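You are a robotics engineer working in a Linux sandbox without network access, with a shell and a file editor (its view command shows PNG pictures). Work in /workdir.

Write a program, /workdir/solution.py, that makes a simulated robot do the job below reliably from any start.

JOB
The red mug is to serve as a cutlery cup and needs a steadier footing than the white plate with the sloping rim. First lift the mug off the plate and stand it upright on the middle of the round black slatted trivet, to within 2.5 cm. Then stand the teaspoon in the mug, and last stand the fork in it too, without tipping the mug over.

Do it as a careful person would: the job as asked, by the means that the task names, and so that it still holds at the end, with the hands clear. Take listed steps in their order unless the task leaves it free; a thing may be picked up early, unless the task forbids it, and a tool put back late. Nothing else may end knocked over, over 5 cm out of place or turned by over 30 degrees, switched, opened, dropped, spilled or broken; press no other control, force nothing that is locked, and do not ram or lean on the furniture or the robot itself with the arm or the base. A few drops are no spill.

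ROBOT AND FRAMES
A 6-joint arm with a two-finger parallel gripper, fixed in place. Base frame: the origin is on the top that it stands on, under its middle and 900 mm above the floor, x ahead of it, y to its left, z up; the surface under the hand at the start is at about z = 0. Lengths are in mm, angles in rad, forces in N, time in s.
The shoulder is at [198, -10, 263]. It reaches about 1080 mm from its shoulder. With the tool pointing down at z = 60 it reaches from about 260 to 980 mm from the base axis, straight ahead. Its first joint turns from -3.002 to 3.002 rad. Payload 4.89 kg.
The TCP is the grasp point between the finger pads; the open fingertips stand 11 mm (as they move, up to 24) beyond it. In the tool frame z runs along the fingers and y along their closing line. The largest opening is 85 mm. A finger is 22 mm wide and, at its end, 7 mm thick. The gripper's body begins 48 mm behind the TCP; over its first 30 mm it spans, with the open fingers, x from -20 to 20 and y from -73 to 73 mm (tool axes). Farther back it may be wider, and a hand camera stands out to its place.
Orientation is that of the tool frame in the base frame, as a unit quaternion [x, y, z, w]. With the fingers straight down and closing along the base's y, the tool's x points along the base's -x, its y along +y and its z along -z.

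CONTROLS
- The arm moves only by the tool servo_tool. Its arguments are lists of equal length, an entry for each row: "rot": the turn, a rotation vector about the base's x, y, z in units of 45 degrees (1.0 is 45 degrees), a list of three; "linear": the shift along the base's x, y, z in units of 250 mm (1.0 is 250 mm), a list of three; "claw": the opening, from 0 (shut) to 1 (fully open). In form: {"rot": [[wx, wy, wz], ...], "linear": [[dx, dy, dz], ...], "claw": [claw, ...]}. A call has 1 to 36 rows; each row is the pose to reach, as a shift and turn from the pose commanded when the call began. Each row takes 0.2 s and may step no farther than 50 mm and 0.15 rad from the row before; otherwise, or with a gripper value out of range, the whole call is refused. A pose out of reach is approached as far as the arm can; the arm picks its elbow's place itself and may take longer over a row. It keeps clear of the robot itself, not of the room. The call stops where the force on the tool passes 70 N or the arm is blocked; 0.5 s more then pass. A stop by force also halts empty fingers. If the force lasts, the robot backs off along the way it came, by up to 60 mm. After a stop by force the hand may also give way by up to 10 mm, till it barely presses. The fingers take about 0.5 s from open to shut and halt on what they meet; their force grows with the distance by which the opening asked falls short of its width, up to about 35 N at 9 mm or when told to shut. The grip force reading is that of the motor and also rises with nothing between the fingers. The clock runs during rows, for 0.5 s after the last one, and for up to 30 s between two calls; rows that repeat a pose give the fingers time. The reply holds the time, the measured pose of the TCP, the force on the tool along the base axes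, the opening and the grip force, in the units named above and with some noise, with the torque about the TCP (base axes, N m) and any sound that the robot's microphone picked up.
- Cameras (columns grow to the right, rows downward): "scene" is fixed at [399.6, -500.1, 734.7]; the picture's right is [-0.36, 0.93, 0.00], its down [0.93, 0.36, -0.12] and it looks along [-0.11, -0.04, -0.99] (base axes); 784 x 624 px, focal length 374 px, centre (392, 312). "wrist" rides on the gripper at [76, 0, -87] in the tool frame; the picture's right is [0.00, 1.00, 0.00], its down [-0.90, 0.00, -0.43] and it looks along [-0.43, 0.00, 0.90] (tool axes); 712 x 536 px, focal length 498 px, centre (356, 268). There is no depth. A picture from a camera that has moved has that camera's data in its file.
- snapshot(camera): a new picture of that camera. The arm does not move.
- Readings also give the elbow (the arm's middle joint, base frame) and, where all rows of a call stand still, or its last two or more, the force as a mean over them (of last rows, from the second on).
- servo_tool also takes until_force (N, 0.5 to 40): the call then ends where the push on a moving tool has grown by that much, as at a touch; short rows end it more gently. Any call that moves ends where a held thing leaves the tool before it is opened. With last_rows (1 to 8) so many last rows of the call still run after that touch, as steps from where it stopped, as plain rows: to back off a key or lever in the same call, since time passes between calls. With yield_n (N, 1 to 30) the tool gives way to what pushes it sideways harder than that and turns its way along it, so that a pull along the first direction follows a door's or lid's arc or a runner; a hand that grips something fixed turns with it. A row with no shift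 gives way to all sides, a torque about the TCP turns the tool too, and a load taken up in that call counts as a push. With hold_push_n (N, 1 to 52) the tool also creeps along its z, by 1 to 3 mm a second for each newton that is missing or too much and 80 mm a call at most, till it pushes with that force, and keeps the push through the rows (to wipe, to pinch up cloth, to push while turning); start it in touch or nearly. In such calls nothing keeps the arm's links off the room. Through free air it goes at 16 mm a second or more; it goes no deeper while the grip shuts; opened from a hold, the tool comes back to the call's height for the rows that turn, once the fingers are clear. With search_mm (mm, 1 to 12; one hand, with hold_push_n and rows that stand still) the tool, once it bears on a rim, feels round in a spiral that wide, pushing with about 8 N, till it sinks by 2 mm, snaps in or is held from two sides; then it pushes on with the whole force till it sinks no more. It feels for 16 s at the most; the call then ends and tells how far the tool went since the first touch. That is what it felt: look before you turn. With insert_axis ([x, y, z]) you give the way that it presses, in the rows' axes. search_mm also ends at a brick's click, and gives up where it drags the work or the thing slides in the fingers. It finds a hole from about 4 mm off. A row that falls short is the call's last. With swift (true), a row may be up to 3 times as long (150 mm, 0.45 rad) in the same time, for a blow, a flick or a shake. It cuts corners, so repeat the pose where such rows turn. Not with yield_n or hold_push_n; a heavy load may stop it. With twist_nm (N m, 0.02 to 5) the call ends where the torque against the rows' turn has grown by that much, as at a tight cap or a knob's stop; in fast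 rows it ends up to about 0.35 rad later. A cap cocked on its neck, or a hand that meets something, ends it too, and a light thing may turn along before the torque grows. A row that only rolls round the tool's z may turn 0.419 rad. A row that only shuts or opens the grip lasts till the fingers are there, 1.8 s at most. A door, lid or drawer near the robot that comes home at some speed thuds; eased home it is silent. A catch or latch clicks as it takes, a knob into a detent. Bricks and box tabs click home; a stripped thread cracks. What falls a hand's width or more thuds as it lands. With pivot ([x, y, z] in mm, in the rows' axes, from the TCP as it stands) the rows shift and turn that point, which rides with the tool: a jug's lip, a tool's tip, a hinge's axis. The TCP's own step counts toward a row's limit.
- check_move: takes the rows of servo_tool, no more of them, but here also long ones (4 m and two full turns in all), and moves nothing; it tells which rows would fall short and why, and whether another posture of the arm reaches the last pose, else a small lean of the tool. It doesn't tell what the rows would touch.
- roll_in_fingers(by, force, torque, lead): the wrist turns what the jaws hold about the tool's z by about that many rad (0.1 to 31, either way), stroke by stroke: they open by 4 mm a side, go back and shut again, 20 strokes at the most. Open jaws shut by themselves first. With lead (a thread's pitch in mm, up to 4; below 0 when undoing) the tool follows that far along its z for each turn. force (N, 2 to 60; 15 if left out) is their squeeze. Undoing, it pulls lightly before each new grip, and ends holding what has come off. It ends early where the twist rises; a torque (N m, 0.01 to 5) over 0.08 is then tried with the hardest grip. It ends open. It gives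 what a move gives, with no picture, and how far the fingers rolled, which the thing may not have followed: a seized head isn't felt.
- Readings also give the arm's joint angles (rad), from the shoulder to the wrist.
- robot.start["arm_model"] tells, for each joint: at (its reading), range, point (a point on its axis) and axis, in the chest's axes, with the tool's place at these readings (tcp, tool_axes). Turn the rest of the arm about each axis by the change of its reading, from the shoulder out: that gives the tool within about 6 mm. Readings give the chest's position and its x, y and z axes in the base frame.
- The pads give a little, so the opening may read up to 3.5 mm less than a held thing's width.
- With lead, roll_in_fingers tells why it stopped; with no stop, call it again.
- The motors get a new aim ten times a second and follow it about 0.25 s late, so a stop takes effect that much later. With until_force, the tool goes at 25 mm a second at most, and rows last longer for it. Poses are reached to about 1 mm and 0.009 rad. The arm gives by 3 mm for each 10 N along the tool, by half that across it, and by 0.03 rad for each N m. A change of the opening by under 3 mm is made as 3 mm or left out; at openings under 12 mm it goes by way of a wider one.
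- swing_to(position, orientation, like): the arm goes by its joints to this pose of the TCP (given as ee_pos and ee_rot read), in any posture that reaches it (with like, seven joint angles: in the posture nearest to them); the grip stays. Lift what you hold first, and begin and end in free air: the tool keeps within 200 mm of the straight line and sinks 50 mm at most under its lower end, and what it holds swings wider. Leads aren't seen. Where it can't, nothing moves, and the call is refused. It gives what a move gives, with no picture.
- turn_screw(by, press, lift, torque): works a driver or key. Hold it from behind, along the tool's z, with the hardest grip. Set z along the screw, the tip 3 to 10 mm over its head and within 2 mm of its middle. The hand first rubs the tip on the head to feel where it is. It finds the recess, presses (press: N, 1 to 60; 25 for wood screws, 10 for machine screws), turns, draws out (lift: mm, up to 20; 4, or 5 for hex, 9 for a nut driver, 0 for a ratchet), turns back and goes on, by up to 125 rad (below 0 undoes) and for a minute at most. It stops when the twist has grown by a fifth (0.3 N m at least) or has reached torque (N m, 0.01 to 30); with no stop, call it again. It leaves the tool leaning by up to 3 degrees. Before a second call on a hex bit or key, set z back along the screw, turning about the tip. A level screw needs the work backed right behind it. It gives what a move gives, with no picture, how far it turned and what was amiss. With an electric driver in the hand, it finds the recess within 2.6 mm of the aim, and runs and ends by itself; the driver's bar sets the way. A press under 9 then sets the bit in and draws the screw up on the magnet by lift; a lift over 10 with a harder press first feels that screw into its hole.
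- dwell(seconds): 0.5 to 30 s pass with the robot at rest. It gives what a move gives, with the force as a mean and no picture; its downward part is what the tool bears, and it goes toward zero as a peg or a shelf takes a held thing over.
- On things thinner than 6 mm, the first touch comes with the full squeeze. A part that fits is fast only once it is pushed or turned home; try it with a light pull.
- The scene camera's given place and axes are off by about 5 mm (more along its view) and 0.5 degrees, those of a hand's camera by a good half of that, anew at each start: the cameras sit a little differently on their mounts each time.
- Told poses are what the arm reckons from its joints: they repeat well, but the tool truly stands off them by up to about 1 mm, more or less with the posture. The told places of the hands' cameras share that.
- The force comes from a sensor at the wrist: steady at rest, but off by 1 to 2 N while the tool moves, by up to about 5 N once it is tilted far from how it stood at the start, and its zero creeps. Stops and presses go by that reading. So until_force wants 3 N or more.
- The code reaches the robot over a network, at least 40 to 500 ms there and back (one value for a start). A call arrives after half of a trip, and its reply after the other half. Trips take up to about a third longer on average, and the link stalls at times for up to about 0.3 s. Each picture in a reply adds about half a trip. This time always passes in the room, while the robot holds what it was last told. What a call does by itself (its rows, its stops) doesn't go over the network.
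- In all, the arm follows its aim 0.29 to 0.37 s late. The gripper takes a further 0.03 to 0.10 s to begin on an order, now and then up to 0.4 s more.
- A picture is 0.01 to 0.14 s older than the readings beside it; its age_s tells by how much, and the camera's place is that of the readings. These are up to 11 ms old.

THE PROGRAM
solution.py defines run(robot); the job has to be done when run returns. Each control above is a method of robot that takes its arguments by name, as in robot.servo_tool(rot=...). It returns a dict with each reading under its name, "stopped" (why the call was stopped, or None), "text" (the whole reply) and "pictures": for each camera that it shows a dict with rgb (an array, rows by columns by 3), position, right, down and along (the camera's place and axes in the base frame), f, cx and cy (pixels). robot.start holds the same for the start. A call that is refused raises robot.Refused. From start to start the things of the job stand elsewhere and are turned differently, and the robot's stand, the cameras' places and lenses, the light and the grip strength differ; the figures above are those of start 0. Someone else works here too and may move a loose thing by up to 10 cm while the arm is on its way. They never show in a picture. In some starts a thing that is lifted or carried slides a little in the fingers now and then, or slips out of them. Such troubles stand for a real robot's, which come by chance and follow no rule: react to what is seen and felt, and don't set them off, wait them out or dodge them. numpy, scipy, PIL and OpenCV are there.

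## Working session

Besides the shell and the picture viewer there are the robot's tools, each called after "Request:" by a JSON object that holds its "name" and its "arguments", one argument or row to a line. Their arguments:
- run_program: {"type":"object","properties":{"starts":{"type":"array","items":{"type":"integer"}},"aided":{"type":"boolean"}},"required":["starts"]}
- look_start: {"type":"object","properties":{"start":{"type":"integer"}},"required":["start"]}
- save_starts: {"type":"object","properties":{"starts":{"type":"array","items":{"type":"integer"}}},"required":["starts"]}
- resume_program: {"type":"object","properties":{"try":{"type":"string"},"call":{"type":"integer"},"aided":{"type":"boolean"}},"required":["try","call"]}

Start 0 reads:
clock: 0.0
ee_pos: [152.0, -603.4, 270.0]
ee_rot: [0.0, 1.0, 0.0, 0.0]
force: [0.0, 0.0, 0.0]
torque: [0.0, 0.0, 0.0]
gripper_width: 85.1
grasp_force: 0.1
joint angles: [-1.641, 0.323, 0.0, 1.651, 1.974, 1.571, -1.641]
elbow: [58.1, -134.9, 666.0]
chest position: [0.1, 0.1, 263.2]
chest axes: [[1.0, 0.0, 0.0], [0.0, 1.0, 0.0], [0.0, 0.0, 1.0]]
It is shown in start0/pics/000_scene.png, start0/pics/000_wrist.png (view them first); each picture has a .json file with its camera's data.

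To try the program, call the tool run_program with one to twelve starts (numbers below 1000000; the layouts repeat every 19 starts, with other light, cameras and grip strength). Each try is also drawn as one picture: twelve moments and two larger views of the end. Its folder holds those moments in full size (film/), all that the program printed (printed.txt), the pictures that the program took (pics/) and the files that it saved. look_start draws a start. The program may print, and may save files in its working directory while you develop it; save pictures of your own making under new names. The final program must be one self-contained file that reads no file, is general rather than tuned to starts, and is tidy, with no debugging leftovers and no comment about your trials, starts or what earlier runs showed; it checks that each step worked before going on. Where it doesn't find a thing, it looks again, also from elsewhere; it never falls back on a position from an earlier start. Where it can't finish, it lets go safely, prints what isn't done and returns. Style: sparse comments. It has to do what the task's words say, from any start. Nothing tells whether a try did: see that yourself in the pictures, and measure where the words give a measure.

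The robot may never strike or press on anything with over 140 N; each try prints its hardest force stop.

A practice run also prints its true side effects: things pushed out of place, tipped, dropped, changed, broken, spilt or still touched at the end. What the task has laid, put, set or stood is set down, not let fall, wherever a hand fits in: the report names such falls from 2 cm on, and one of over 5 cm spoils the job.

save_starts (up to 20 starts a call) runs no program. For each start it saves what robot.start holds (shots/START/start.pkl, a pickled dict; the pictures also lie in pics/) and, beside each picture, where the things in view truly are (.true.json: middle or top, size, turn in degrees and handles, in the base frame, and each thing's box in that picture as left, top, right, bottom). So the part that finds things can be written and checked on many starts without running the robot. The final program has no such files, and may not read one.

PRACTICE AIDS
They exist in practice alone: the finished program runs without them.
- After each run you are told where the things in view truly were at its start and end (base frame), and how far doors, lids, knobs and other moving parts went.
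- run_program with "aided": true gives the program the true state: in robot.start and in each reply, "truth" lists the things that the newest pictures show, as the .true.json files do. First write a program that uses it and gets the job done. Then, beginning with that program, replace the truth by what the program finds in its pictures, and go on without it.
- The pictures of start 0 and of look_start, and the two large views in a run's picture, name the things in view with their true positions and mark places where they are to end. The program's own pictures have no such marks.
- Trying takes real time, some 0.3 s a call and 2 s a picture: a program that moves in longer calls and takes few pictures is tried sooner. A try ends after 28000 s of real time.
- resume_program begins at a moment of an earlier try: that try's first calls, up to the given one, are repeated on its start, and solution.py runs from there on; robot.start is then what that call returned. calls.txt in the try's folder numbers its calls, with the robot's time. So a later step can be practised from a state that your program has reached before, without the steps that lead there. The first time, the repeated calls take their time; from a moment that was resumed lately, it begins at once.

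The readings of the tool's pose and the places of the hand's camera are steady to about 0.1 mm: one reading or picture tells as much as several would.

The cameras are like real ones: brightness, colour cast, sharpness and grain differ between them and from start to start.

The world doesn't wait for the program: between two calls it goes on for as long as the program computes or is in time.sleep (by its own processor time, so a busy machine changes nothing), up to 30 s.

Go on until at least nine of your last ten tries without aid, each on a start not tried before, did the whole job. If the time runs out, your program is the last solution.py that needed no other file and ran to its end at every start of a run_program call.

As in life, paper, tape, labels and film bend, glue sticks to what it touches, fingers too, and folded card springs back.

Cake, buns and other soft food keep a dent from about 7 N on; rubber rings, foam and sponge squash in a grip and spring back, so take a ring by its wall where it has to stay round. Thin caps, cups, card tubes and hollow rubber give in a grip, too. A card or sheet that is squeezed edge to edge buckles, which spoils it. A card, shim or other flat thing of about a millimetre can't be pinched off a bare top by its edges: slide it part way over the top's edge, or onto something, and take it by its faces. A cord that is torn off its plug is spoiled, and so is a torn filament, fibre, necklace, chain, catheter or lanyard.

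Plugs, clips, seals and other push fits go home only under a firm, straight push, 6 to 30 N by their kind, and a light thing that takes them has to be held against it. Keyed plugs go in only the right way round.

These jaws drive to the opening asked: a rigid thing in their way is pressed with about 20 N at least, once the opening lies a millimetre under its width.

```bash
cd /workdir; ls -laR . | head -50; cat start0/pics/*.json; nproc; python3 -V; pip list 2>/dev/null | head -60
```

```text
.:
total 16
drwxr-xr-x  4 agent agent 4096 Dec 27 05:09 .
drwxr-xr-x 22 root  root  4096 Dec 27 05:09 ..
drwxr-xr-x  2 agent agent 4096 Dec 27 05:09 pics
drwxr-xr-x  3 agent agent 4096 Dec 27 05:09 start0

./pics:
total 8
drwxr-xr-x 2 agent agent 4096 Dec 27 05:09 .
drwxr-xr-x 4 agent agent 4096 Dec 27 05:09 ..

./start0:
total 12
drwxr-xr-x 3 agent agent 4096 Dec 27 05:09 .
drwxr-xr-x 4 agent agent 4096 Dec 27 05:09 ..
drwxr-xr-x 2 agent agent 4096 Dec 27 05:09 pics

./start0/pics:
total 1136
drwxr-xr-x 2 agent agent   4096 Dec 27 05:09 .
drwxr-xr-x 3 agent agent   4096 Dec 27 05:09 ..
-rw-r--r-- 1 agent agent    196 Jan  1  1970 000_scene.json
-rw-r--r-- 1 agent agent 669405 Jan  1  1970 000_scene.png
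-rw-r--r-- 1 agent agent    192 Jan  1  1970 000_wrist.json
-rw-r--r-- 1 agent agent 472617 Jan  1  1970 000_wrist.png
{"position": [399.6, -500.1, 734.7], "right": [-0.3594, 0.9332, 0.0], "down": [0.9266, 0.3569, -0.1187], "along": [-0.1108, -0.0427, -0.9929], "f": 373.7, "cx": 392.0, "cy": 312.0, "age_s": 0.097}{"position": [74.8, -603.1, 356.1], "right": [-0.0005, 1.0, 0.0006], "down": [0.9025, 0.0003, 0.4306], "along": [0.4306, 0.0008, -0.9025], "f": 497.5, "cx": 356.0, "cy": 268.0, "age_s": 0.109}2
Python 3.13.15
```

View /workdir/start0/pics/000_scene.png

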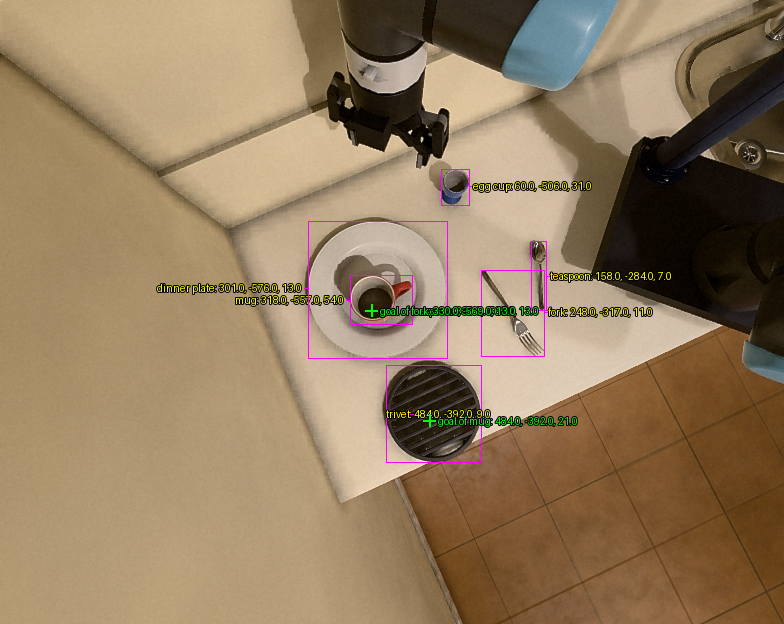

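View /workdir/start0/pics/000_wrist.png

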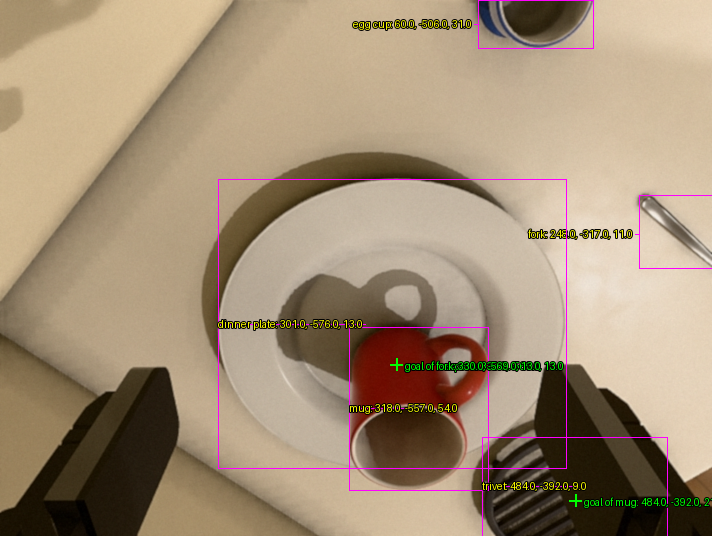

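Request:
{"name": "save_starts", "arguments": {
  "starts": [0,1,2,3,4,5,6,7,8,9,10,11,12,13,14,15,16,17,18]
}}

```text
shots/0: start.pkl, pics/000_scene.true.json, pics/000_wrist.true.json
shots/1: start.pkl, pics/000_scene.true.json, pics/000_wrist.true.json
shots/2: start.pkl, pics/000_scene.true.json, pics/000_wrist.true.json
shots/3: start.pkl, pics/000_scene.true.json, pics/000_wrist.true.json
shots/4: start.pkl, pics/000_scene.true.json, pics/000_wrist.true.json
shots/5: start.pkl, pics/000_scene.true.json, pics/000_wrist.true.json
shots/6: start.pkl, pics/000_scene.true.json, pics/000_wrist.true.json
shots/7: start.pkl, pics/000_scene.true.json, pics/000_wrist.true.json
shots/8: start.pkl, pics/000_scene.true.json, pics/000_wrist.true.json
shots/9: start.pkl, pics/000_scene.true.json, pics/000_wrist.true.json
shots/10: start.pkl, pics/000_scene.true.json, pics/000_wrist.true.json
shots/11: start.pkl, pics/000_scene.true.json, pics/000_wrist.true.json
shots/12: start.pkl, pics/000_scene.true.json, pics/000_wrist.true.json
shots/13: start.pkl, pics/000_scene.true.json, pics/000_wrist.true.json
shots/14: start.pkl, pics/000_scene.true.json, pics/000_wrist.true.json
shots/15: start.pkl, pics/000_scene.true.json, pics/000_wrist.true.json
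shots/16: start.pkl, pics/000_scene.true.json, pics/000_wrist.true.json
shots/17: start.pkl, pics/000_scene.true.json, pics/000_wrist.true.json
shots/18: start.pkl, pics/000_scene.true.json, pics/000_wrist.true.json
```

```bash
cd /workdir; ls -R shots/0; cat shots/0/pics/*.true.json; python3 -c "
import pickle
s=pickle.load(open('shots/0/start.pkl','rb'))
for k,v in s.items():
    if k=='pictures':
        for c,p in v.items(): print(c,{a:(b if a!='rgb' else b.shape) for a,b in p.items()})
    else: print(k,v)
"; python3 -c "
import cv2,scipy,numpy,PIL;print(cv2.__version__,scipy.__version__,numpy.__version__,PIL.__version__)"; python3 -c "import matplotlib"; python3 -c "import torch"; python3 -c "import sklearn"; which gcc g++; free -g
```

```text
shots/0:
pics
start.pkl

shots/0/pics:
000_scene.json
000_scene.png
000_scene.true.json
000_wrist.json
000_wrist.png
000_wrist.true.json
{"time_s": 0.0, "things": [{"name": "mug", "centre": [318.0, -557.0, 54.0], "size": [116.0, 78.0, 95.0], "yaw": 135.0, "tilt": 0, "foot_top_z": [6.0, 101.0], "handles": [[280.0, -519.0, 62.0]], "box": [350, 275, 412, 324]}, {"name": "trivet", "centre": [484.0, -392.0, 9.0], "size": [180.0, 180.0, 18.0], "yaw": 135.0, "tilt": 0, "foot_top_z": [0.0, 18.0], "box": [386, 365, 481, 462]}, {"name": "teaspoon", "centre": [158.0, -284.0, 7.0], "size": [140.0, 29.0, 14.0], "yaw": -157.0, "tilt": 0, "foot_top_z": [0.0, 14.0], "handles": [[176.0, -277.0, 7.0]], "box": [531, 241, 546, 310]}, {"name": "clean mug", "top": [330.0, -569.0, 13.0], "size": [51.0, 51.0], "yaw": 135.0}, {"name": "fork", "centre": [248.0, -317.0, 11.0], "size": [195.0, 25.0, 22.0], "yaw": 52.0, "tilt": 0, "foot_top_z": [0.0, 22.0], "handles": [[231.0, -339.0, 7.0]], "box": [481, 270, 544, 356]}, {"name": "egg cup", "centre": [60.0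, -506.0, 31.0], "size": [50.0, 50.0, 62.0], "yaw": 135.0, "tilt": 0, "foot_top_z": [0.0, 62.0], "box": [441, 169, 469, 205]}, {"name": "dinner plate", "centre": [301.0, -576.0, 13.0], "size": [270.0, 266.0, 25.0], "yaw": 135.0, "tilt": 0, "foot_top_z": [0.0, 25.0], "box": [308, 221, 447, 358]}]}{"time_s": 0.0, "things": [{"name": "mug", "centre": [318.0, -557.0, 54.0], "size": [116.0, 78.0, 95.0], "yaw": 135.0, "tilt": 0, "foot_top_z": [6.0, 101.0], "handles": [[280.0, -519.0, 62.0]], "box": [349, 327, 488, 490]}, {"name": "trivet", "centre": [484.0, -392.0, 9.0], "size": [180.0, 180.0, 18.0], "yaw": 135.0, "tilt": 0, "foot_top_z": [0.0, 18.0], "box": [482, 437, 667, 536]}, {"name": "teaspoon", "centre": [158.0, -284.0, 7.0], "size": [140.0, 29.0, 14.0], "yaw": -157.0, "tilt": 0, "foot_top_z": [0.0, 14.0], "handles": [[176.0, -277.0, 7.0]]}, {"name": "clean mug", "top": [330.0, -569.0, 13.0], "size": [51.0, 51.0], "yaw": 135.0}, {"name": "fork", "centre": [248.0, -317.0, 11.0], "size": [195.0, 25.0, 22.0], "yaw": 52.0, "tilt": 0, "foot_top_z": [0.0, 22.0], "handles": [[231.0, -339.0, 7.0]], "box": [639, 195, 712, 268]}, {"name": "egg cup", "centre": [60.0, -506.0, 31.0], "size": [50.0, 50.0, 62.0], "yaw": 135.0, "tilt": 0, "foot_top_z": [0.0, 62.0], "box": [478, 0, 593, 48]}, {"name": "dinner plate", "centre": [301.0, -576.0, 13.0], "size": [270.0, 266.0, 25.0], "yaw": 135.0, "tilt": 0, "foot_top_z": [0.0, 25.0], "box": [218, 179, 566, 468]}]}stopped None
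text clock: 0.0
ee_pos: [152.0, -603.4, 270.0]
ee_rot: [0.0, 1.0, 0.0, 0.0]
force: [0.0, 0.0, 0.0]
torque: [0.0, 0.0, 0.0]
gripper_width: 85.1
grasp_force: 0.1
joint angles: [-1.641, 0.323, 0.0, 1.651, 1.974, 1.571, -1.641]
elbow: [58.1, -134.9, 666.0]
chest position: [0.1, 0.1, 263.2]
chest axes: [[1.0, 0.0, 0.0], [0.0, 1.0, 0.0], [0.0, 0.0, 1.0]]
clock 0.0
ee_pos [152.0, -603.4, 270.0]
ee_rot [0.0, 1.0, 0.0, 0.0]
force [0.0, 0.0, 0.0]
torque [0.0, 0.0, 0.0]
gripper_width 85.1
grasp_force 0.1
joint angles [-1.641, 0.323, 0.0, 1.651, 1.974, 1.571, -1.641]
elbow [58.1, -134.9, 666.0]
chest position [0.1, 0.1, 263.2]
chest axes [[1.0, 0.0, 0.0], [0.0, 1.0, 0.0], [0.0, 0.0, 1.0]]
scene {'position': array([ 399.6, -500.1,  734.7]), 'right': array([-0.3594,  0.9332,  0.    ]), 'down': array([ 0.9266,  0.3569, -0.1187]), 'along': array([-0.1108, -0.0427, -0.9929]), 'f': 373.7, 'cx': 392.0, 'cy': 312.0, 'age_s': 0.097, 'rgb': (624, 784, 3)}
wrist {'position': array([  74.8, -603.1,  356.1]), 'right': array([-5.e-04,  1.e+00,  6.e-04]), 'down': array([9.025e-01, 3.000e-04, 4.306e-01]), 'along': array([ 4.306e-01,  8.000e-04, -9.025e-01]), 'f': 497.5, 'cx': 356.0, 'cy': 268.0, 'age_s': 0.109, 'rgb': (536, 712, 3)}
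arm_model {'at': [-1.64078, 0.32306, 0.0, 1.65126, 1.97432, 1.57062, -1.64026], 'range': [[-2.96706, 2.96706], [-1.65806, 1.95477], [0.0, 0.0], [0.03491, 2.86234], [-1.15192, 4.76475], [-2.96706, 2.96706], [-3.05433, 3.05433]], 'point': [[60.0, 0.0, 0.0], [197.7, -9.6, 0.0], [197.7, -9.6, 0.0], [57.6, -135.1, 403.0], [32.4, -494.7, 249.1], [159.1, -503.6, 249.1], [152.1, -603.4, 149.1]], 'axis': [[0.0, 0.0, 1.0], [0.9976, -0.0699, 0.0], [0.0, 0.0, 0.0], [0.9976, -0.0699, 0.0], [-0.9976, 0.0699, 0.0], [0.0699, 0.9976, 0.0], [0.0002, 0.0, -1.0]], 'slides': [False, False, False, False, False, False, False], 'tcp': [152.1, -603.4, 7.1], 'tool_axes': [[-1.0, 0.0004, -0.0002], [0.0004, 1.0, 0.0], [0.0002, 0.0, -1.0]]}
4.12.0 1.16.1 2.3.5 12.3.0
               total        used        free      shared  buff/cache   available
Mem:               3           0           3           0           0           3
Swap:              0           0           0Traceback (most recent call last):
  File "<string>", line 1, in <module>
    import matplotlib
ModuleNotFoundError: No module named 'matplotlib'
Traceback (most recent call last):
  File "<string>", line 1, in <module>
    import torch
ModuleNotFoundError: No module named 'torch'
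Traceback (most recent call last):
  File "<string>", line 1, in <module>
    import sklearn
ModuleNotFoundError: No module named 'sklearn'
which: no gcc in (/usr/local/sbin:/usr/local/bin:/usr/sbin:/usr/bin:/sbin:/bin)
which: no g++ in (/usr/local/sbin:/usr/local/bin:/usr/sbin:/usr/bin:/sbin:/bin)
```

```bash
cd /workdir; mkdir -p dev; cat > dev/mont.py <<'E'
import sys,cv2,numpy as np
def mont(ims,cols,out,scale=1):
    h=max(i.shape[0] for i in ims);w=max(i.shape[1] for i in ims)
    rows=(len(ims)+cols-1)//cols
    M=np.zeros((rows*h,cols*w,3),np.uint8)
    for k,i in enumerate(ims):
        M[k//cols*h:k//cols*h+i.shape[0],k%cols*w:k%cols*w+i.shape[1]]=i
    if scale!=1: M=cv2.resize(M,None,fx=scale,fy=scale,interpolation=cv2.INTER_AREA if scale<1 else cv2.INTER_CUBIC)
    cv2.imwrite(out,M)
if __name__=='__main__':
    out=sys.argv[1];cols=int(sys.argv[2]);sc=float(sys.argv[3])
    ims=[]
    for f in sys.argv[4:]:
        i=cv2.imread(f);cv2.putText(i,f[-34:],(5,20),0,0.6,(0,255,0),2);ims.append(i)
    mont(ims,cols,out,sc)
E
python3 dev/mont.py dev/a.png 3 0.8 shots/{1,2,3,4,5,6}/pics/000_scene.png;python3 dev/mont.py dev/b.png 3 0.8 shots/{7,8,9,10,11,12}/pics/000_scene.png;python3 dev/mont.py dev/c.png 3 0.8 shots/{13,14,15,16,17,18}/pics/000_scene.png
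```

```text
(no output)
```

View /workdir/dev/a.png

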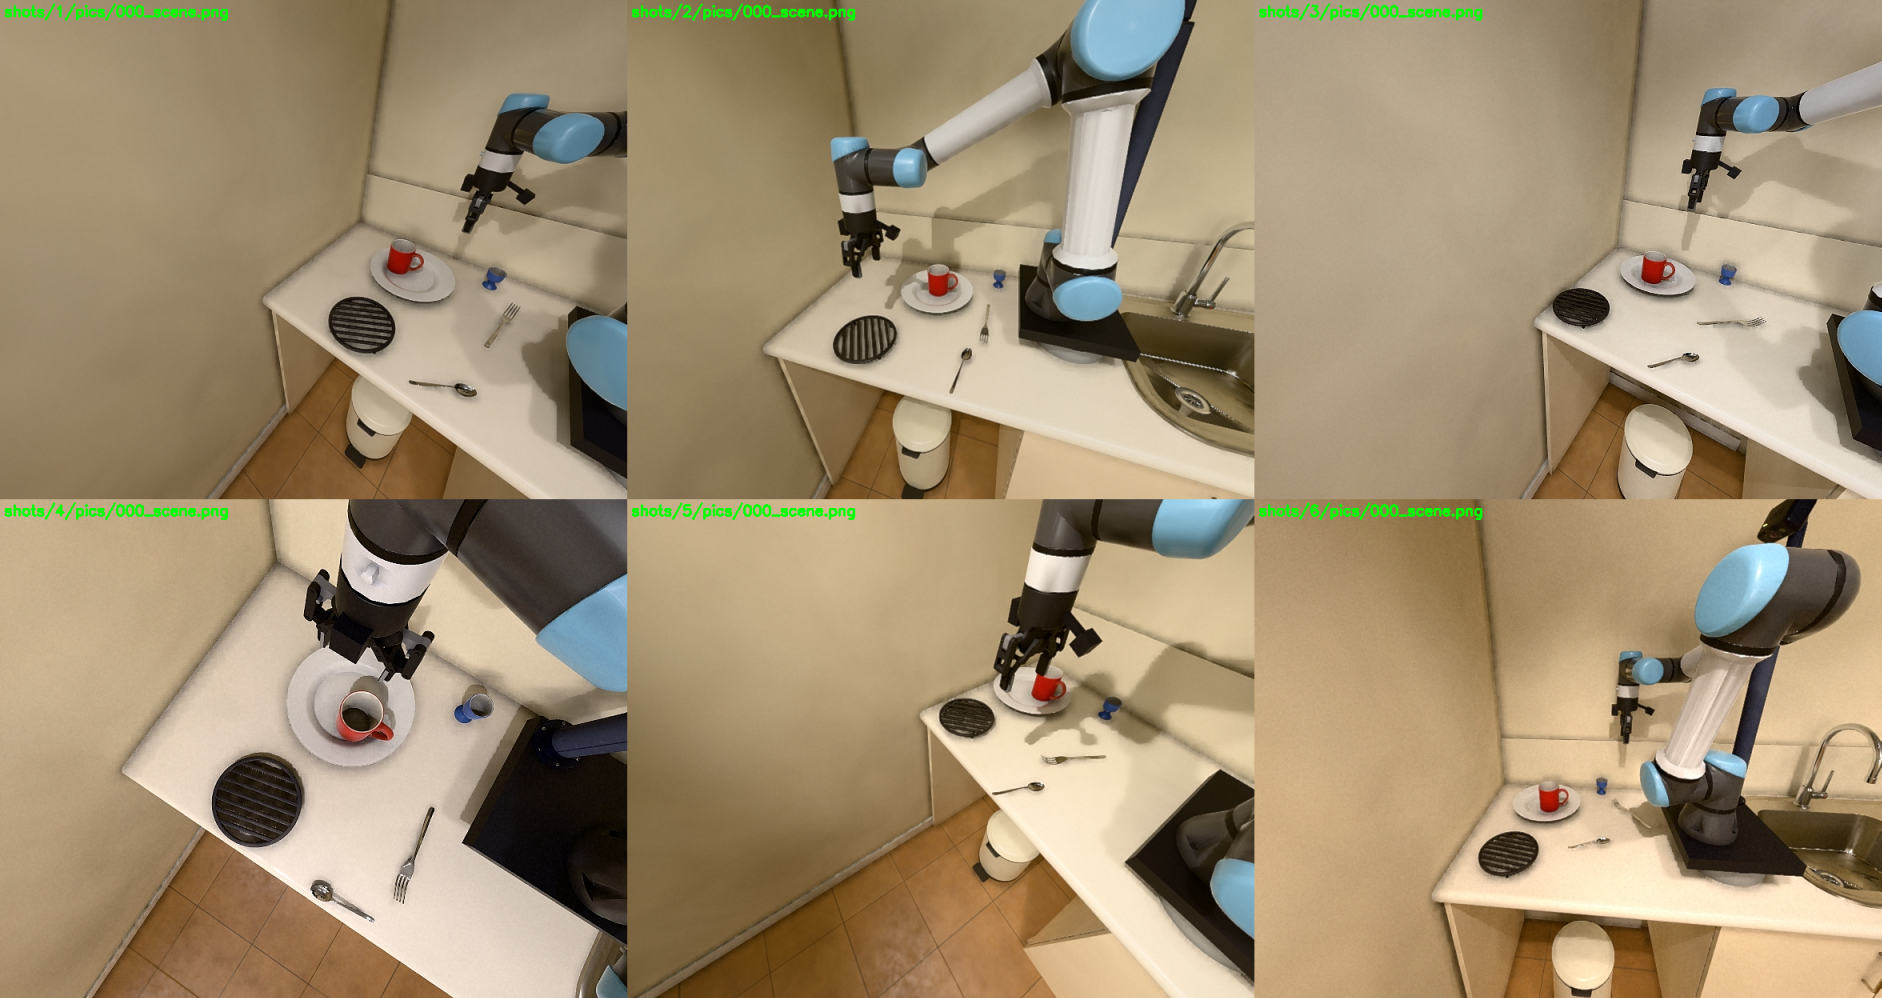

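View /workdir/dev/b.png

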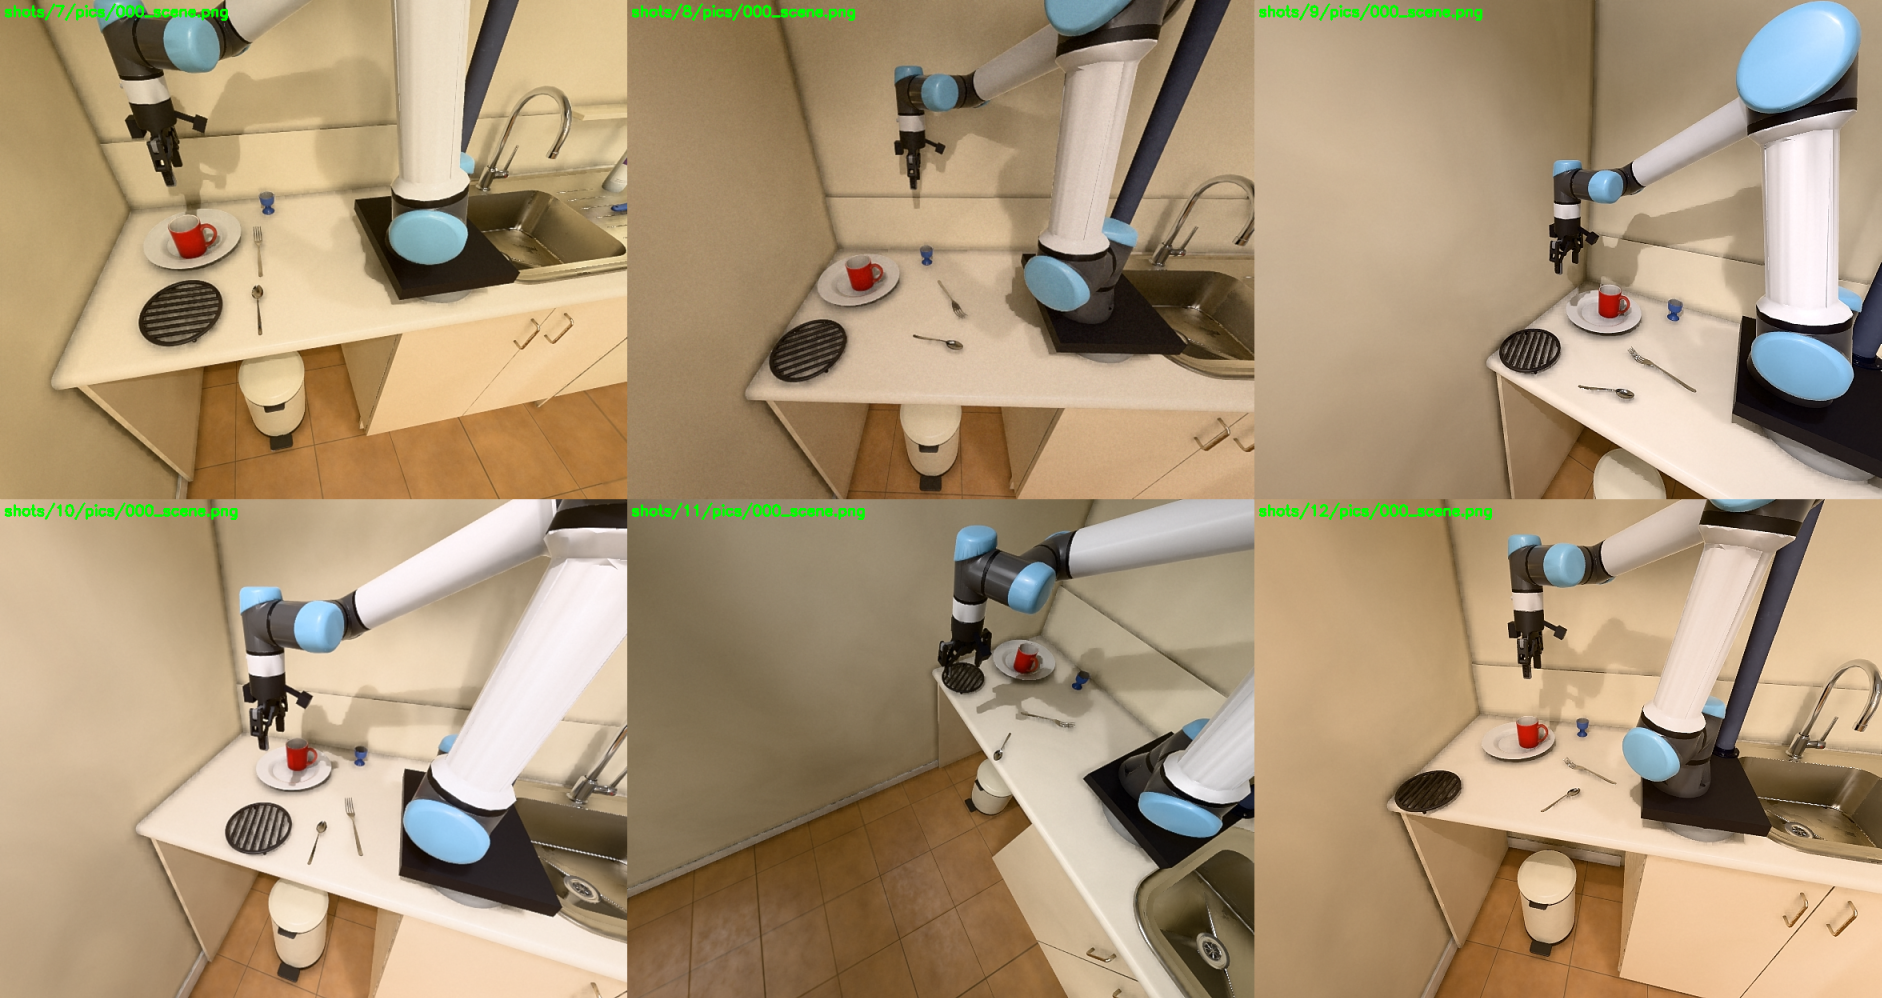

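View /workdir/dev/c.png

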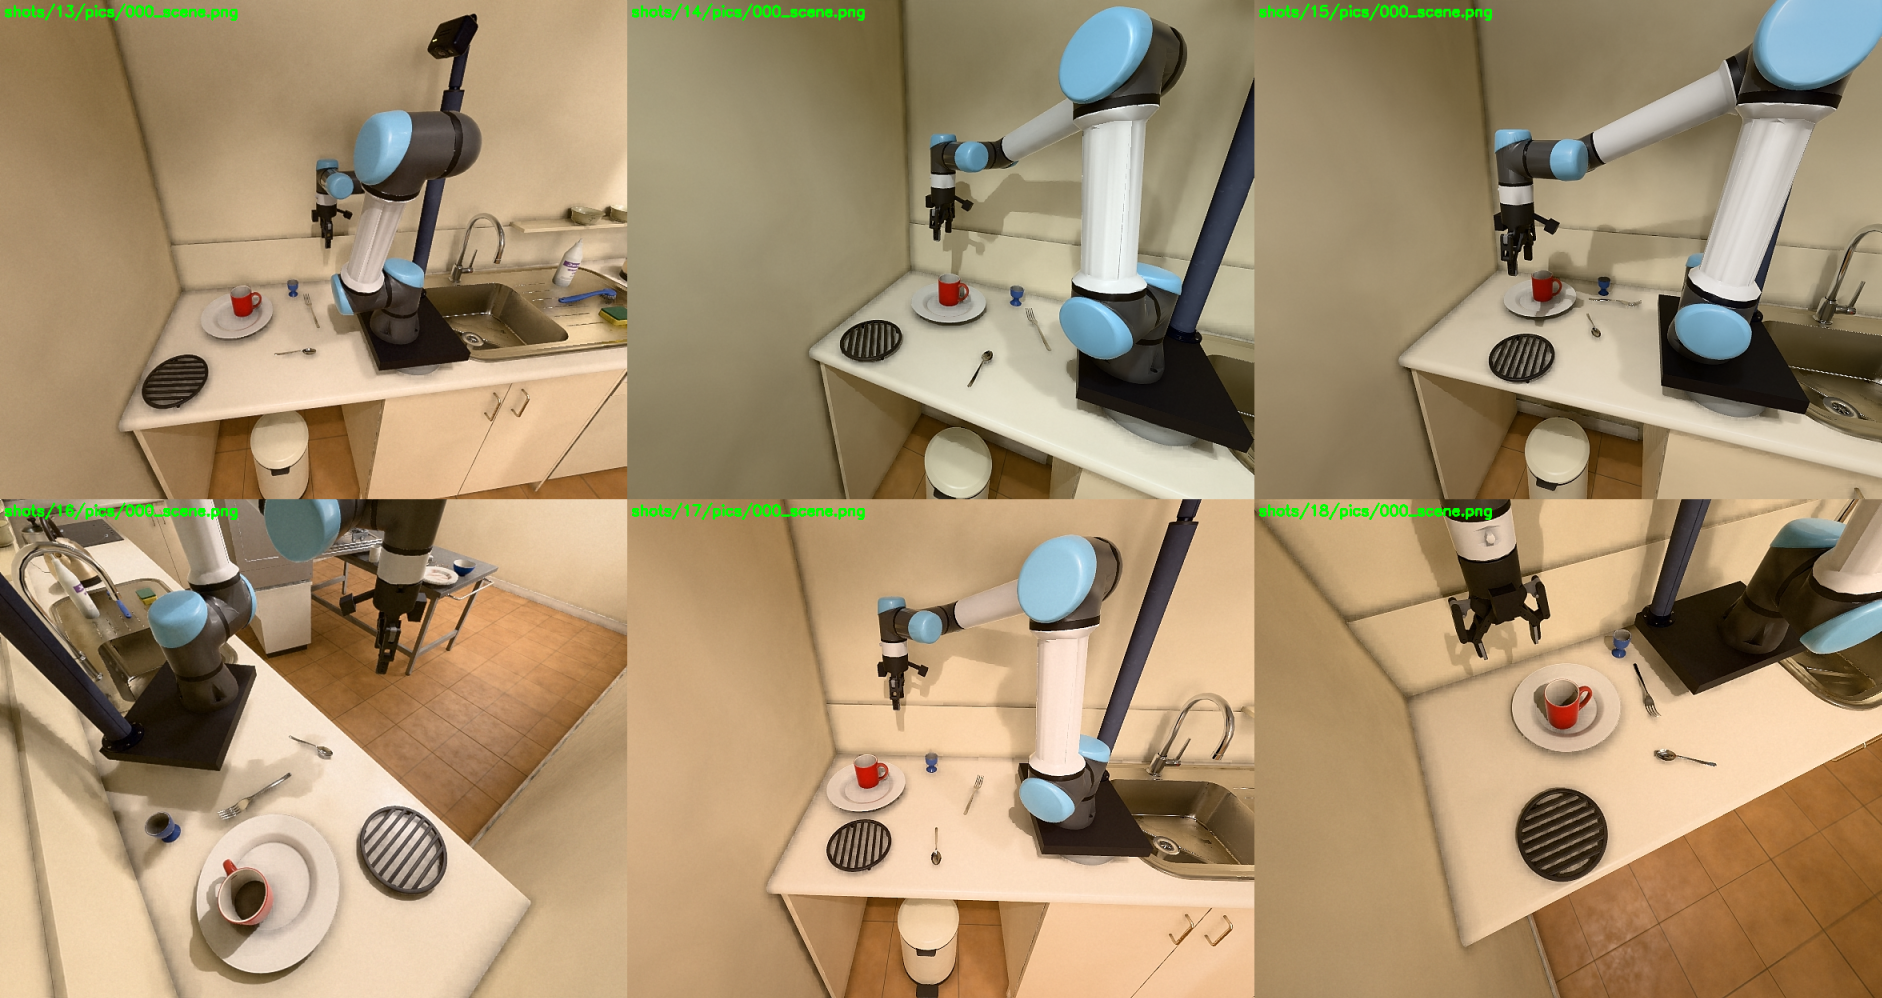

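```bash
cd /workdir; cat > dev/tab.py <<'E'
import json,pickle,sys,numpy as np
for s in map(int,sys.argv[1:]):
    t=json.load(open(f'shots/{s}/pics/000_scene.true.json'))['things']
    st=pickle.load(open(f'shots/{s}/start.pkl','rb'))
    p=st['pictures']['scene']
    print(s,'ee',st['ee_pos'],st['ee_rot'],'cam',p['position'],p['f'],'q',st['joint angles'])
    for x in t:
        if x['name']=='clean mug': print('    ',x['name'],x['top'],x['size']);continue
        print('    ',x['name'],x['centre'],x['size'],x['yaw'],x.get('handles',''), '' if 'box' in x else 'NOBOX')
E
python3 dev/tab.py $(seq 0 18) | sed 's/\.0\b//g'
```

```text
0 ee [152, -603.4, 270] [0, 1, 0, 0] cam [ 399.6 -500.1  734.7] 373.7 q [-1.641, 0.323, 0, 1.651, 1.974, 1.571, -1.641]
     mug [318, -557, 54] [116, 78, 95] 135 [[280, -519, 62]] 
     trivet [484, -392, 9] [180, 180, 18] 135  
     teaspoon [158, -284, 7] [140, 29, 14] -157 [[176, -277, 7]] 
     clean mug [330, -569, 13] [51, 51]
     fork [248, -317, 11] [195, 25, 22] 52 [[231, -339, 7]] 
     egg cup [60, -506, 31] [50, 50, 62] 135  
     dinner plate [301, -576, 13] [270, 266, 25] 135  
1 ee [432.9, -225, 229.5] [0, 1, 0.001, -0.001] cam [401.7 497.8 576.1] 306.4 q [-0.855, -0.03, 0, 2.183, 2.154, 1.571, -0.855]
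     mug [564, -187, 54] [116, 78, 95] -180 [[510, -187, 62]] 
     trivet [562, 97, 9] [180, 180, 18] 31  
     teaspoon [339, 128, 7] [140, 29, 14] -151 [[356, 137, 7]] 
     clean mug [582, -187, 13] [51, 51]
     fork [262, -140, 11] [195, 25, 22] -102 [[267, -113, 7]] 
     egg cup [315, -300, 31] [50, 50, 62] 180  
     dinner plate [535, -180, 13] [270, 266, 25] 180  
2 ee [551.7, 169.1, 248.4] [0, 1, 0, 0] cam [220.9 647.  576.6] 304.7 q [0.07, 0.145, 0, 1.941, 2.086, 1.571, 0.07]
     mug [419, -88, 54] [116, 78, 95] -180 [[365, -88, 62]] 
     trivet [575, 197, 9] [180, 180, 18] 123  
     teaspoon [286, 217, 7] [140, 29, 14] -99 [[289, 236, 7]] 
     clean mug [437, -88, 13] [51, 51]
     fork [242, 28, 11] [195, 25, 22] 91 [[242, 1, 7]] 
     dinner plate [440, -80, 13] [270, 266, 25] 180  
3 ee [540.4, -257.5, 316.7] [0, 1, 0, 0] cam [401.8 647.4 576.5] 346.6 q [-0.74, 0.134, 0, 1.763, 1.897, 1.571, -0.742]
     mug [612, -259, 54] [116, 78, 95] -180 [[558, -259, 62]] 
     trivet [759, 30, 9] [180, 180, 18] 14  
     teaspoon [458, 76, 7] [140, 29, 14] -134 [[471, 90, 7]] 
     clean mug [630, -259, 13] [51, 51]
     fork [358, -162, 11] [195, 25, 22] -146 [[381, -147, 7]] 
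     dinner plate [620, -281, 13] [270, 266, 25] 180  
     egg cup [400, -401, 31] [50, 50, 62] 180  
4 ee [35.9, -541.7, 231.7] [-0.001, 1, 0, 0] cam [ 219.6 -500.3  574.8] 339.8 q [-1.866, 0.216, 0, 1.904, 2.121, 1.571, -1.866]
     mug [52, -475, 54] [116, 78, 95] 90 [[52, -422, 62]] 
     trivet [294, -574, 9] [180, 180, 18] 103  
     teaspoon [369, -324, 7] [140, 29, 14] -86 [[368, -305, 7]] 
     clean mug [52, -493, 13] [51, 51]
     fork [208, -252, 11] [195, 25, 22] 7 [[181, -255, 7]] 
     dinner plate [20, -522, 13] [270, 266, 25] 90  
     egg cup [-100, -302, 31] [50, 50, 62] 90  
5 ee [472.2, 146.8, 299.9] [0, 1, 0, 0] cam [221.9 498.7 575.5] 315.7 q [0.031, -0.115, 0, 2.059, 1.944, 1.571, 0.031]
     mug [611, -202, 54] [116, 78, 95] -180 [[557, -202, 62]] 
     trivet [684, 93, 9] [180, 180, 18] -138  
     teaspoon [395, 145, 7] [140, 29, 14] -115 [[403, 163, 7]] 
     clean mug [629, -202, 13] [51, 51]
     fork [382, -59, 11] [195, 25, 22] 62 [[369, -83, 7]] 
6 ee [276.7, -271.9, 282.4] [0, 1, -0.001, -0.001] cam [400.3 646.7 577. ] 321.4 q [-1.292, -0.353, 0, 2.281, 1.93, 1.573, -1.292]
     mug [538, -201, 54] [116, 78, 95] -180 [[484, -201, 62]] 
     trivet [639, 53, 9] [180, 180, 18] -10  
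     teaspoon [397, -12, 7] [140, 29, 14] -164 [[416, -7, 7]] 
     clean mug [556, -201, 13] [51, 51]
     fork [245, -187, 11] [195, 25, 22] -53 [[228, -165, 7]] 
     egg cup [350, -344, 31] [50, 50, 62] 180  
     dinner plate [570, -224, 13] [270, 266, 25] 180  
7 ee [599.6, -171.1, 252.5] [0, 1, 0.001, 0] cam [399.5 497.4 575.9] 376.5 q [-0.548, 0.243, 0, 1.808, 2.049, 1.569, -0.546]
     mug [602, -183, 54] [116, 78, 95] 179 [[549, -183, 62]] 
     trivet [620, 30, 9] [180, 180, 18] 180  
     teaspoon [450, 50, 7] [140, 29, 14] -90 [[450, 69, 7]] 
     clean mug [620, -183, 13] [51, 51]
     fork [440, -150, 11] [195, 25, 22] -90 [[440, -123, 7]] 
     dinner plate [620, -230, 13] [270, 266, 25] 180  
     egg cup [400, -350, 31] [50, 50, 62] 180  
8 ee [503.4, -312, 312.7] [0, 1, 0, 0] cam [400.1 497.  576.2] 320.2 q [-0.862, 0.131, 0, 1.777, 1.908, 1.571, -0.862]
     mug [664, -161, 54] [116, 78, 95] -180 [[610, -161, 62]] 
     trivet [747, 91, 9] [180, 180, 18] -155  
     teaspoon [423, 59, 7] [140, 29, 14] 163 [[442, 54, 7]] 
     clean mug [682, -161, 13] [51, 51]
     fork [388, -103, 11] [195, 25, 22] 115 [[399, -128, 7]] 
     egg cup [476, -300, 31] [50, 50, 62] 180  
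     dinner plate [696, -180, 13] [270, 266, 25] 180  
9 ee [621.8, 17.2, 240] [0.001, 1, 0, -0.001] cam [221.8 647.2 576.9] 339.6 q [-0.209, 0.25, 0, 1.834, 2.084, 1.571, -0.209]
     mug [530, -144, 54] [116, 78, 95] -180 [[476, -144, 62]] 
     trivet [661, 160, 9] [180, 180, 18] 116  
     teaspoon [412, 168, 7] [140, 29, 14] -162 [[430, 174, 7]] 
     clean mug [548, -144, 13] [51, 51]
     fork [317, 26, 11] [195, 25, 22] -12 [[290, 31, 7]] 
     dinner plate [565, -130, 13] [270, 266, 25] 180  
     egg cup [345, -250, 31] [50, 50, 62] 180  
10 ee [476.1, 2.7, 274.1] [0, 1, 0, 0] cam [220.9 497.1 576.4] 331.5 q [-0.321, -0.143, 0, 2.155, 2.012, 1.571, -0.323]
     mug [498, -255, 54] [116, 78, 95] -180 [[444, -255, 62]] 
     trivet [514, 54, 9] [180, 180, 18] -77  
     teaspoon [350, 50, 7] [140, 29, 14] -90 [[350, 69, 7]] 
     clean mug [516, -255, 13] [51, 51]
     fork [267, -34, 11] [195, 25, 22] -69 [[257, -8, 7]] 
     dinner plate [520, -230, 13] [270, 266, 25] 180  
11 ee [530.5, 345.2, 268.9] [0, 1, 0.001, 0] cam [ 51.6 649.2 735.2] 306.3 q [0.401, 0.264, 0, 1.733, 1.998, 1.569, 0.4]
     mug [668, -55, 54] [116, 78, 95] 180 [[614, -55, 62]] 
     trivet [738, 211, 9] [180, 180, 18] -55  
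     teaspoon [377, 245, 7] [140, 29, 14] 123 [[388, 229, 7]] 
     clean mug [686, -55, 13] [51, 51]
     fork [407, 30, 11] [195, 25, 22] -137 [[427, 48, 7]] 
12 ee [477.7, -114.3, 327.5] [0, 1, 0, 0] cam [220.6 647.  576.4] 362.9 q [-0.581, -0.15, 0, 2.014, 1.866, 1.571, -0.581]
     mug [532, -231, 54] [116, 78, 95] -180 [[478, -231, 62]] 
     trivet [752, 87, 9] [180, 180, 18] 91  
     teaspoon [365, 41, 7] [140, 29, 14] -129 [[377, 56, 7]] 
     clean mug [550, -231, 13] [51, 51]
     fork [305, -106, 11] [195, 25, 22] -24 [[280, -95, 7]] 
     dinner plate [589, -230, 13] [270, 266, 25] -180  
     egg cup [369, -350, 31] [50, 50, 62] 180  
13 ee [232, -311.6, 271.2] [-0.001, 1, 0, 0] cam [399.6 646.9 736.6] 351.5 q [-1.452, -0.312, 0, 2.288, 1.976, 1.571, -1.454]
     mug [548, -256, 54] [116, 78, 95] -180 [[494, -256, 62]] 
     trivet [734, 39, 9] [180, 180, 18] -5  
     teaspoon [378, -23, 7] [140, 29, 14] 174 [[397, -25, 7]] 
     clean mug [566, -256, 13] [51, 51]
     fork [298, -225, 11] [195, 25, 22] -82 [[294, -198, 7]] 
     egg cup [364, -350, 31] [50, 50, 62] 180  
     dinner plate [584, -230, 13] [270, 266, 25] 180  
14 ee [585.2, -159.1, 283] [0, 1, 0, 0] cam [221.5 647.  577. ] 360.5 q [-0.541, 0.173, 0, 1.81, 1.981, 1.571, -0.541]
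     mug [560, -200, 54] [116, 78, 95] -180 [[506, -200, 62]] 
     trivet [702, 99, 9] [180, 180, 18] 124  
     teaspoon [374, 68, 7] [140, 29, 14] -97 [[376, 87, 7]] 
     clean mug [578, -200, 13] [51, 51]
     fork [256, -169, 11] [195, 25, 22] -63 [[244, -145, 7]] 
     dinner plate [572, -180, 13] [270, 266, 25] 180  
     egg cup [352, -300, 31] [50, 50, 62] 180  
15 ee [499.3, 56.8, 289.5] [0.001, 1, 0, -0.001] cam [220.8 646.8 577. ] 356.8 q [-0.178, -0.089, 0, 2.065, 1.974, 1.571, -0.176]
     mug [545, -250, 54] [116, 78, 95] 180 [[491, -250, 62]] 
     trivet [510, 67, 9] [180, 180, 18] -80  
     teaspoon [350, -131, 7] [140, 29, 14] 115 [[358, -149, 7]] 
     clean mug [563, -250, 13] [51, 51]
     fork [297, -292, 11] [195, 25, 22] -179 [[324, -292, 7]] 
     dinner plate [566, -230, 13] [270, 266, 25] 180  
16 ee [482.8, 2.3, 249.7] [-0.003, 1, -0.002, 0.001] cam [ 399.7 -498.   575.4] 324.7 q [-0.316, -0.094, 0, 2.183, 2.093, 1.573, -0.321]
     mug [266, -440, 54] [116, 78, 95] 136 [[227, -403, 62]] 
     trivet [567, -318, 9] [180, 180, 18] -129  
     teaspoon [339, -71, 7] [140, 29, 14] -24 [[322, -63, 7]] 
     clean mug [279, -453, 13] [51, 51]
     fork [233, -233, 11] [195, 25, 22] -135 [[253, -214, 7]] 
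17 ee [556, -258.8, 306.8] [0, 1, 0, 0] cam [400.1 647.  736.2] 389.5 q [-0.723, 0.176, 0, 1.74, 1.916, 1.571, -0.723]
     mug [659, -208, 54] [116, 78, 95] -180 [[605, -208, 62]] 
     trivet [641, 69, 9] [180, 180, 18] -83  
     teaspoon [423, 60, 7] [140, 29, 14] 92 [[424, 41, 7]] 
     clean mug [677, -208, 13] [51, 51]
     fork [305, -156, 11] [195, 25, 22] -110 [[314, -130, 7]] 
     egg cup [456, -300, 31] [50, 50, 62] 180  
     dinner plate [676, -180, 13] [270, 266, 25] 180  
18 ee [15.4, -586.4, 244.6] [0, 1, -0.001, 0] cam [ 398.5 -649.3  575.1] 343.4 q [-1.878, 0.3, 0, 1.756, 2.056, 1.569, -1.876]
     mug [42, -484, 54] [116, 78, 95] 90 [[42, -430, 62]] 
     trivet [298, -616, 9] [180, 180, 18] 89  
     teaspoon [265, -291, 7] [140, 29, 14] -125 [[276, -275, 7]] 
     fork [50, -269, 11] [195, 25, 22] -15 [[24, -262, 7]] 
     dinner plate [20, -482, 13] [270, 266, 25] 90  
     egg cup [-100, -262, 31] [50, 50, 62] 90  
```

```bash
cd /workdir; cat > dev/base0.py <<'E'
import numpy as np, cv2, pickle
from scipy.spatial.transform import Rotation as Rot
DOWN=np.array([0,0,-1.])
def unit(v): v=np.asarray(v,float); return v/np.linalg.norm(v)
def hd(a): return np.array([np.cos(a),np.sin(a),0.])
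def frame(z,x):
    z=unit(z); x=unit(x-z*(x@z)); return np.c_[x,np.cross(z,x),z]
class Arm:
    def __init__(s,robot):
        s.r=robot; s.last=robot.start; s.claw=1.; s.n=0
    @property
    def p(s): return np.array(s.last['ee_pos'],float)
    @property
    def R(s): return Rot.from_quat(s.last['ee_rot']).as_matrix()
    def rows(s,p,R,step=35,astep=0.11):
        d=np.asarray(p,float)-s.p; w=Rot.from_matrix(R@s.R.T).as_rotvec()
        n=int(max(1,np.ceil(np.linalg.norm(d)/step),np.ceil(np.linalg.norm(w)/astep)))
        t=np.arange(1,n+1)[:,None]/n
        return dict(rot=(t*w/(np.pi/4)).tolist(),linear=(t*d/250).tolist(),claw=[s.claw]*n)
    def go(s,p,R=None,claw=None,step=35,**k):
        if claw is not None: s.claw=claw
        R=s.R if R is None else R
        s.last=s.r.servo_tool(**s.rows(p,R,step),**k)
        if s.last['stopped']: print('STOP',s.last['stopped'])
        return s.last
    def grip(s,c,n=3):
        s.claw=c
        s.last=s.r.servo_tool(rot=[[0,0,0]]*n,linear=[[0,0,0]]*n,claw=[c]*n)
        return s.last
    def snap(s,cam,name=None):
        r=s.r.snapshot(camera=cam); return r['pictures'][cam]
E
cat dev/base0.py > solution.py; cat >> solution.py <<'E'
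def run(robot):
    a=Arm(robot)
    T={t['name']:t for t in robot.start['truth']}
    print(robot.start['truth'])
    R0=a.R
    r=a.go([520,-60,200],R0); print(r['text']); print(r.keys(), r['pictures'].keys())
    a.go([520,-60,45],R0)
    for c in (1,.6,.4,.25,.15,0):
        r=a.grip(c); w=r['gripper_width'],r['grasp_force']
        r=a.go([520,-60,0],R0,step=3,until_force=4)
        print(c,w,r['ee_pos'],r['force'],r['clock'])
        if c==1: print(r['text'])
        a.go([520,-60,35],R0)
    a.go([520,-60,200],R0,claw=1)
    r=robot.check_move(**a.rows([243,-45,25],R0,step=20)); print(r)
    r=robot.check_move(**a.rows([330,-45,25],R0,step=200)); print(r)
    for nm in ('teaspoon','fork'):
        c=np.array(T[nm]['centre']); u=hd(np.radians(T[nm]['yaw']))
        R=frame(DOWN*np.cos(.445)-hd(0)*np.sin(.445),-hd(0))
        a.go(c*[1,1,0]+[0,0,160]+[30,0,0],R); a.snap('wrist')
    for nm in ('teaspoon','fork'):
        c=np.array(T[nm]['centre'])
        R=frame(DOWN*np.cos(.6)+hd(0)*np.sin(.6),-hd(0))
        a.go(c*[1,1,0]+[0,0,140]+[-50,0,0],R)
        a.go(c*[1,1,0]+[0,0,45]+[-50,0,0],R); a.snap('wrist')
        a.go(c*[1,1,0]+[0,0,140]+[-50,0,0],R)
    a.snap('scene')
E
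```

```text
(no output)
```

Request:
{"name": "run_program", "arguments": {
  "starts": [7],
  "aided": true
}}

```text
start 7: the program ran to its end; ended at 45 s after 36 calls; force stops 0; side effects: none; picture: runs/002_start7/film.png
truly, at the start (base frame, mm): mug middle [602.0, -183.0, 54.0], turned 179.0 degrees; trivet middle [620.0, 30.0, 9.0], turned 180.0 degrees; teaspoon middle [450.0, 50.0, 7.0], turned -90.0 degrees; clean mug top [620.0, -183.0, 13.0], turned 179.0 degrees; fork middle [440.0, -150.0, 11.0], turned -90.0 degrees; dinner plate middle [620.0, -230.0, 13.0], turned 180.0 degrees; egg cup middle [400.0, -350.0, 31.0], turned 180.0 degrees
truly, at the end (base frame, mm): mug middle [602.0, -183.0, 54.0], turned 179.0 degrees; trivet middle [620.0, 30.0, 9.0], turned 180.0 degrees; teaspoon middle [450.0, 50.0, 7.0], turned -90.0 degrees; clean mug top [620.0, -183.0, 13.0], turned 179.0 degrees; fork middle [440.0, -150.0, 11.0], turned -90.0 degrees; dinner plate middle [620.0, -230.0, 13.0], turned 180.0 degrees; egg cup middle [400.0, -350.0, 31.0], turned 180.0 degrees
[602.0, -183.0, 54.0], 'size': [116.0, 78.0, 95.0], 'yaw': 179.0, 'tilt': 0, 'foot_top_z': [6.0, 101.0], 'handles': [[549.0, -183.0, 62.0]]}, {'name': 'trivet', 'centre': [620.0, 30.0, 9.0], 'size': [180.0, 180.0, 18.0], 'yaw': 180.0, 'tilt': 0, 'foot_top_z': [0.0, 18.0]}, {'name': 'teaspoon', 'centre': [450.0, 50.0, 7.0], 'size': [140.0, 29.0, 14.0], 'yaw': -90.0, 'tilt': 0, 'foot_top_z': [0.0, 14.0], 'handles': [[450.0, 69.0, 7.0]]}, {'name': 'clean mug', 'top': [620.0, -183.0, 13.0], 'size': [51.0, 51.0], 'yaw': 179.0}, {'name': 'fork', 'centre': [440.0, -150.0, 11.0], 'size': [195.0, 25.0, 22.0], 'yaw': -90.0, 'tilt': 0, 'foot_top_z': [0.0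, 22.0], 'handles': [[440.0, -123.0, 7.0]]}, {'name': 'dinner plate', 'centre': [620.0, -230.0, 13.0], 'size': [270.0, 266.0, 25.0], 'yaw': 180.0, 'tilt': 0, 'foot_top_z': [0.0, 25.0]}, {'name': 'egg cup', 'centre': [400.0, -350.0, 31.0], 'size': [50.0, 50.0, 62.0], 'yaw': 180.0, 'tilt': 0, 'foot_top_z': [0.0, 62.0]}], 'pictures': {}}
{'stopped': None, 'text': "would fall short: row 2 (row 2: the arm would meet the robot's body; short by 12.0 mm and 0.0 rad; no clear posture reaches the last pose from here; it does with the tool turned by [-0.192, 0.192, 0.0] rad about the base axes)", 'would fall short': "row 2 (row 2: the arm would meet the robot's body; short by 12.0 mm and 0.0 rad; no clear posture reaches the last pose from here; it does with the tool turned by [-0.192, 0.192, 0.0] rad about the base axes)", 'truth': [{'name': 'mug', 'centre': [602.0, -183.0, 54.0], 'size': [116.0, 78.0, 95.0], 'yaw': 179.0, 'tilt': 0, 'foot_top_z': [6.0, 101.0], 'handles': [[549.0, -183.0, 62.0]]}, {'name': 'trivet', 'centre': [620.0, 30.0, 9.0], 'size': [180.0, 180.0, 18.0], 'yaw': 180.0, 'tilt': 0, 'foot_top_z': [0.0, 18.0]}, {'name': 'teaspoon', 'centre': [450.0, 50.0, 7.0], 'size': [140.0, 29.0, 14.0], 'yaw': -90.0, 'tilt': 0, 'foot_top_z': [0.0, 14.0], 'handles': [[450.0, 69.0, 7.0]]}, {'name': 'clean mug', 'top': [620.0, -183.0, 13.0], 'size': [51.0, 51.0], 'yaw': 179.0}, {'name': 'fork', 'centre': [440.0, -150.0, 11.0], 'size': [195.0, 25.0, 22.0], 'yaw': -90.0, 'tilt': 0, 'foot_top_z': [0.0, 22.0], 'handles': [[440.0, -123.0, 7.0]]}, {'name': 'dinner plate', 'centre': [620.0, -230.0, 13.0], 'size': [270.0, 266.0, 25.0], 'yaw': 180.0, 'tilt': 0, 'foot_top_z': [0.0, 25.0]}, {'name': 'egg cup', 'centre': [400.0, -350.0, 31.0], 'size': [50.0, 50.0, 62.0], 'yaw': 180.0, 'tilt':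 0, 'foot_top_z': [0.0, 62.0]}], 'pictures': {}}
```

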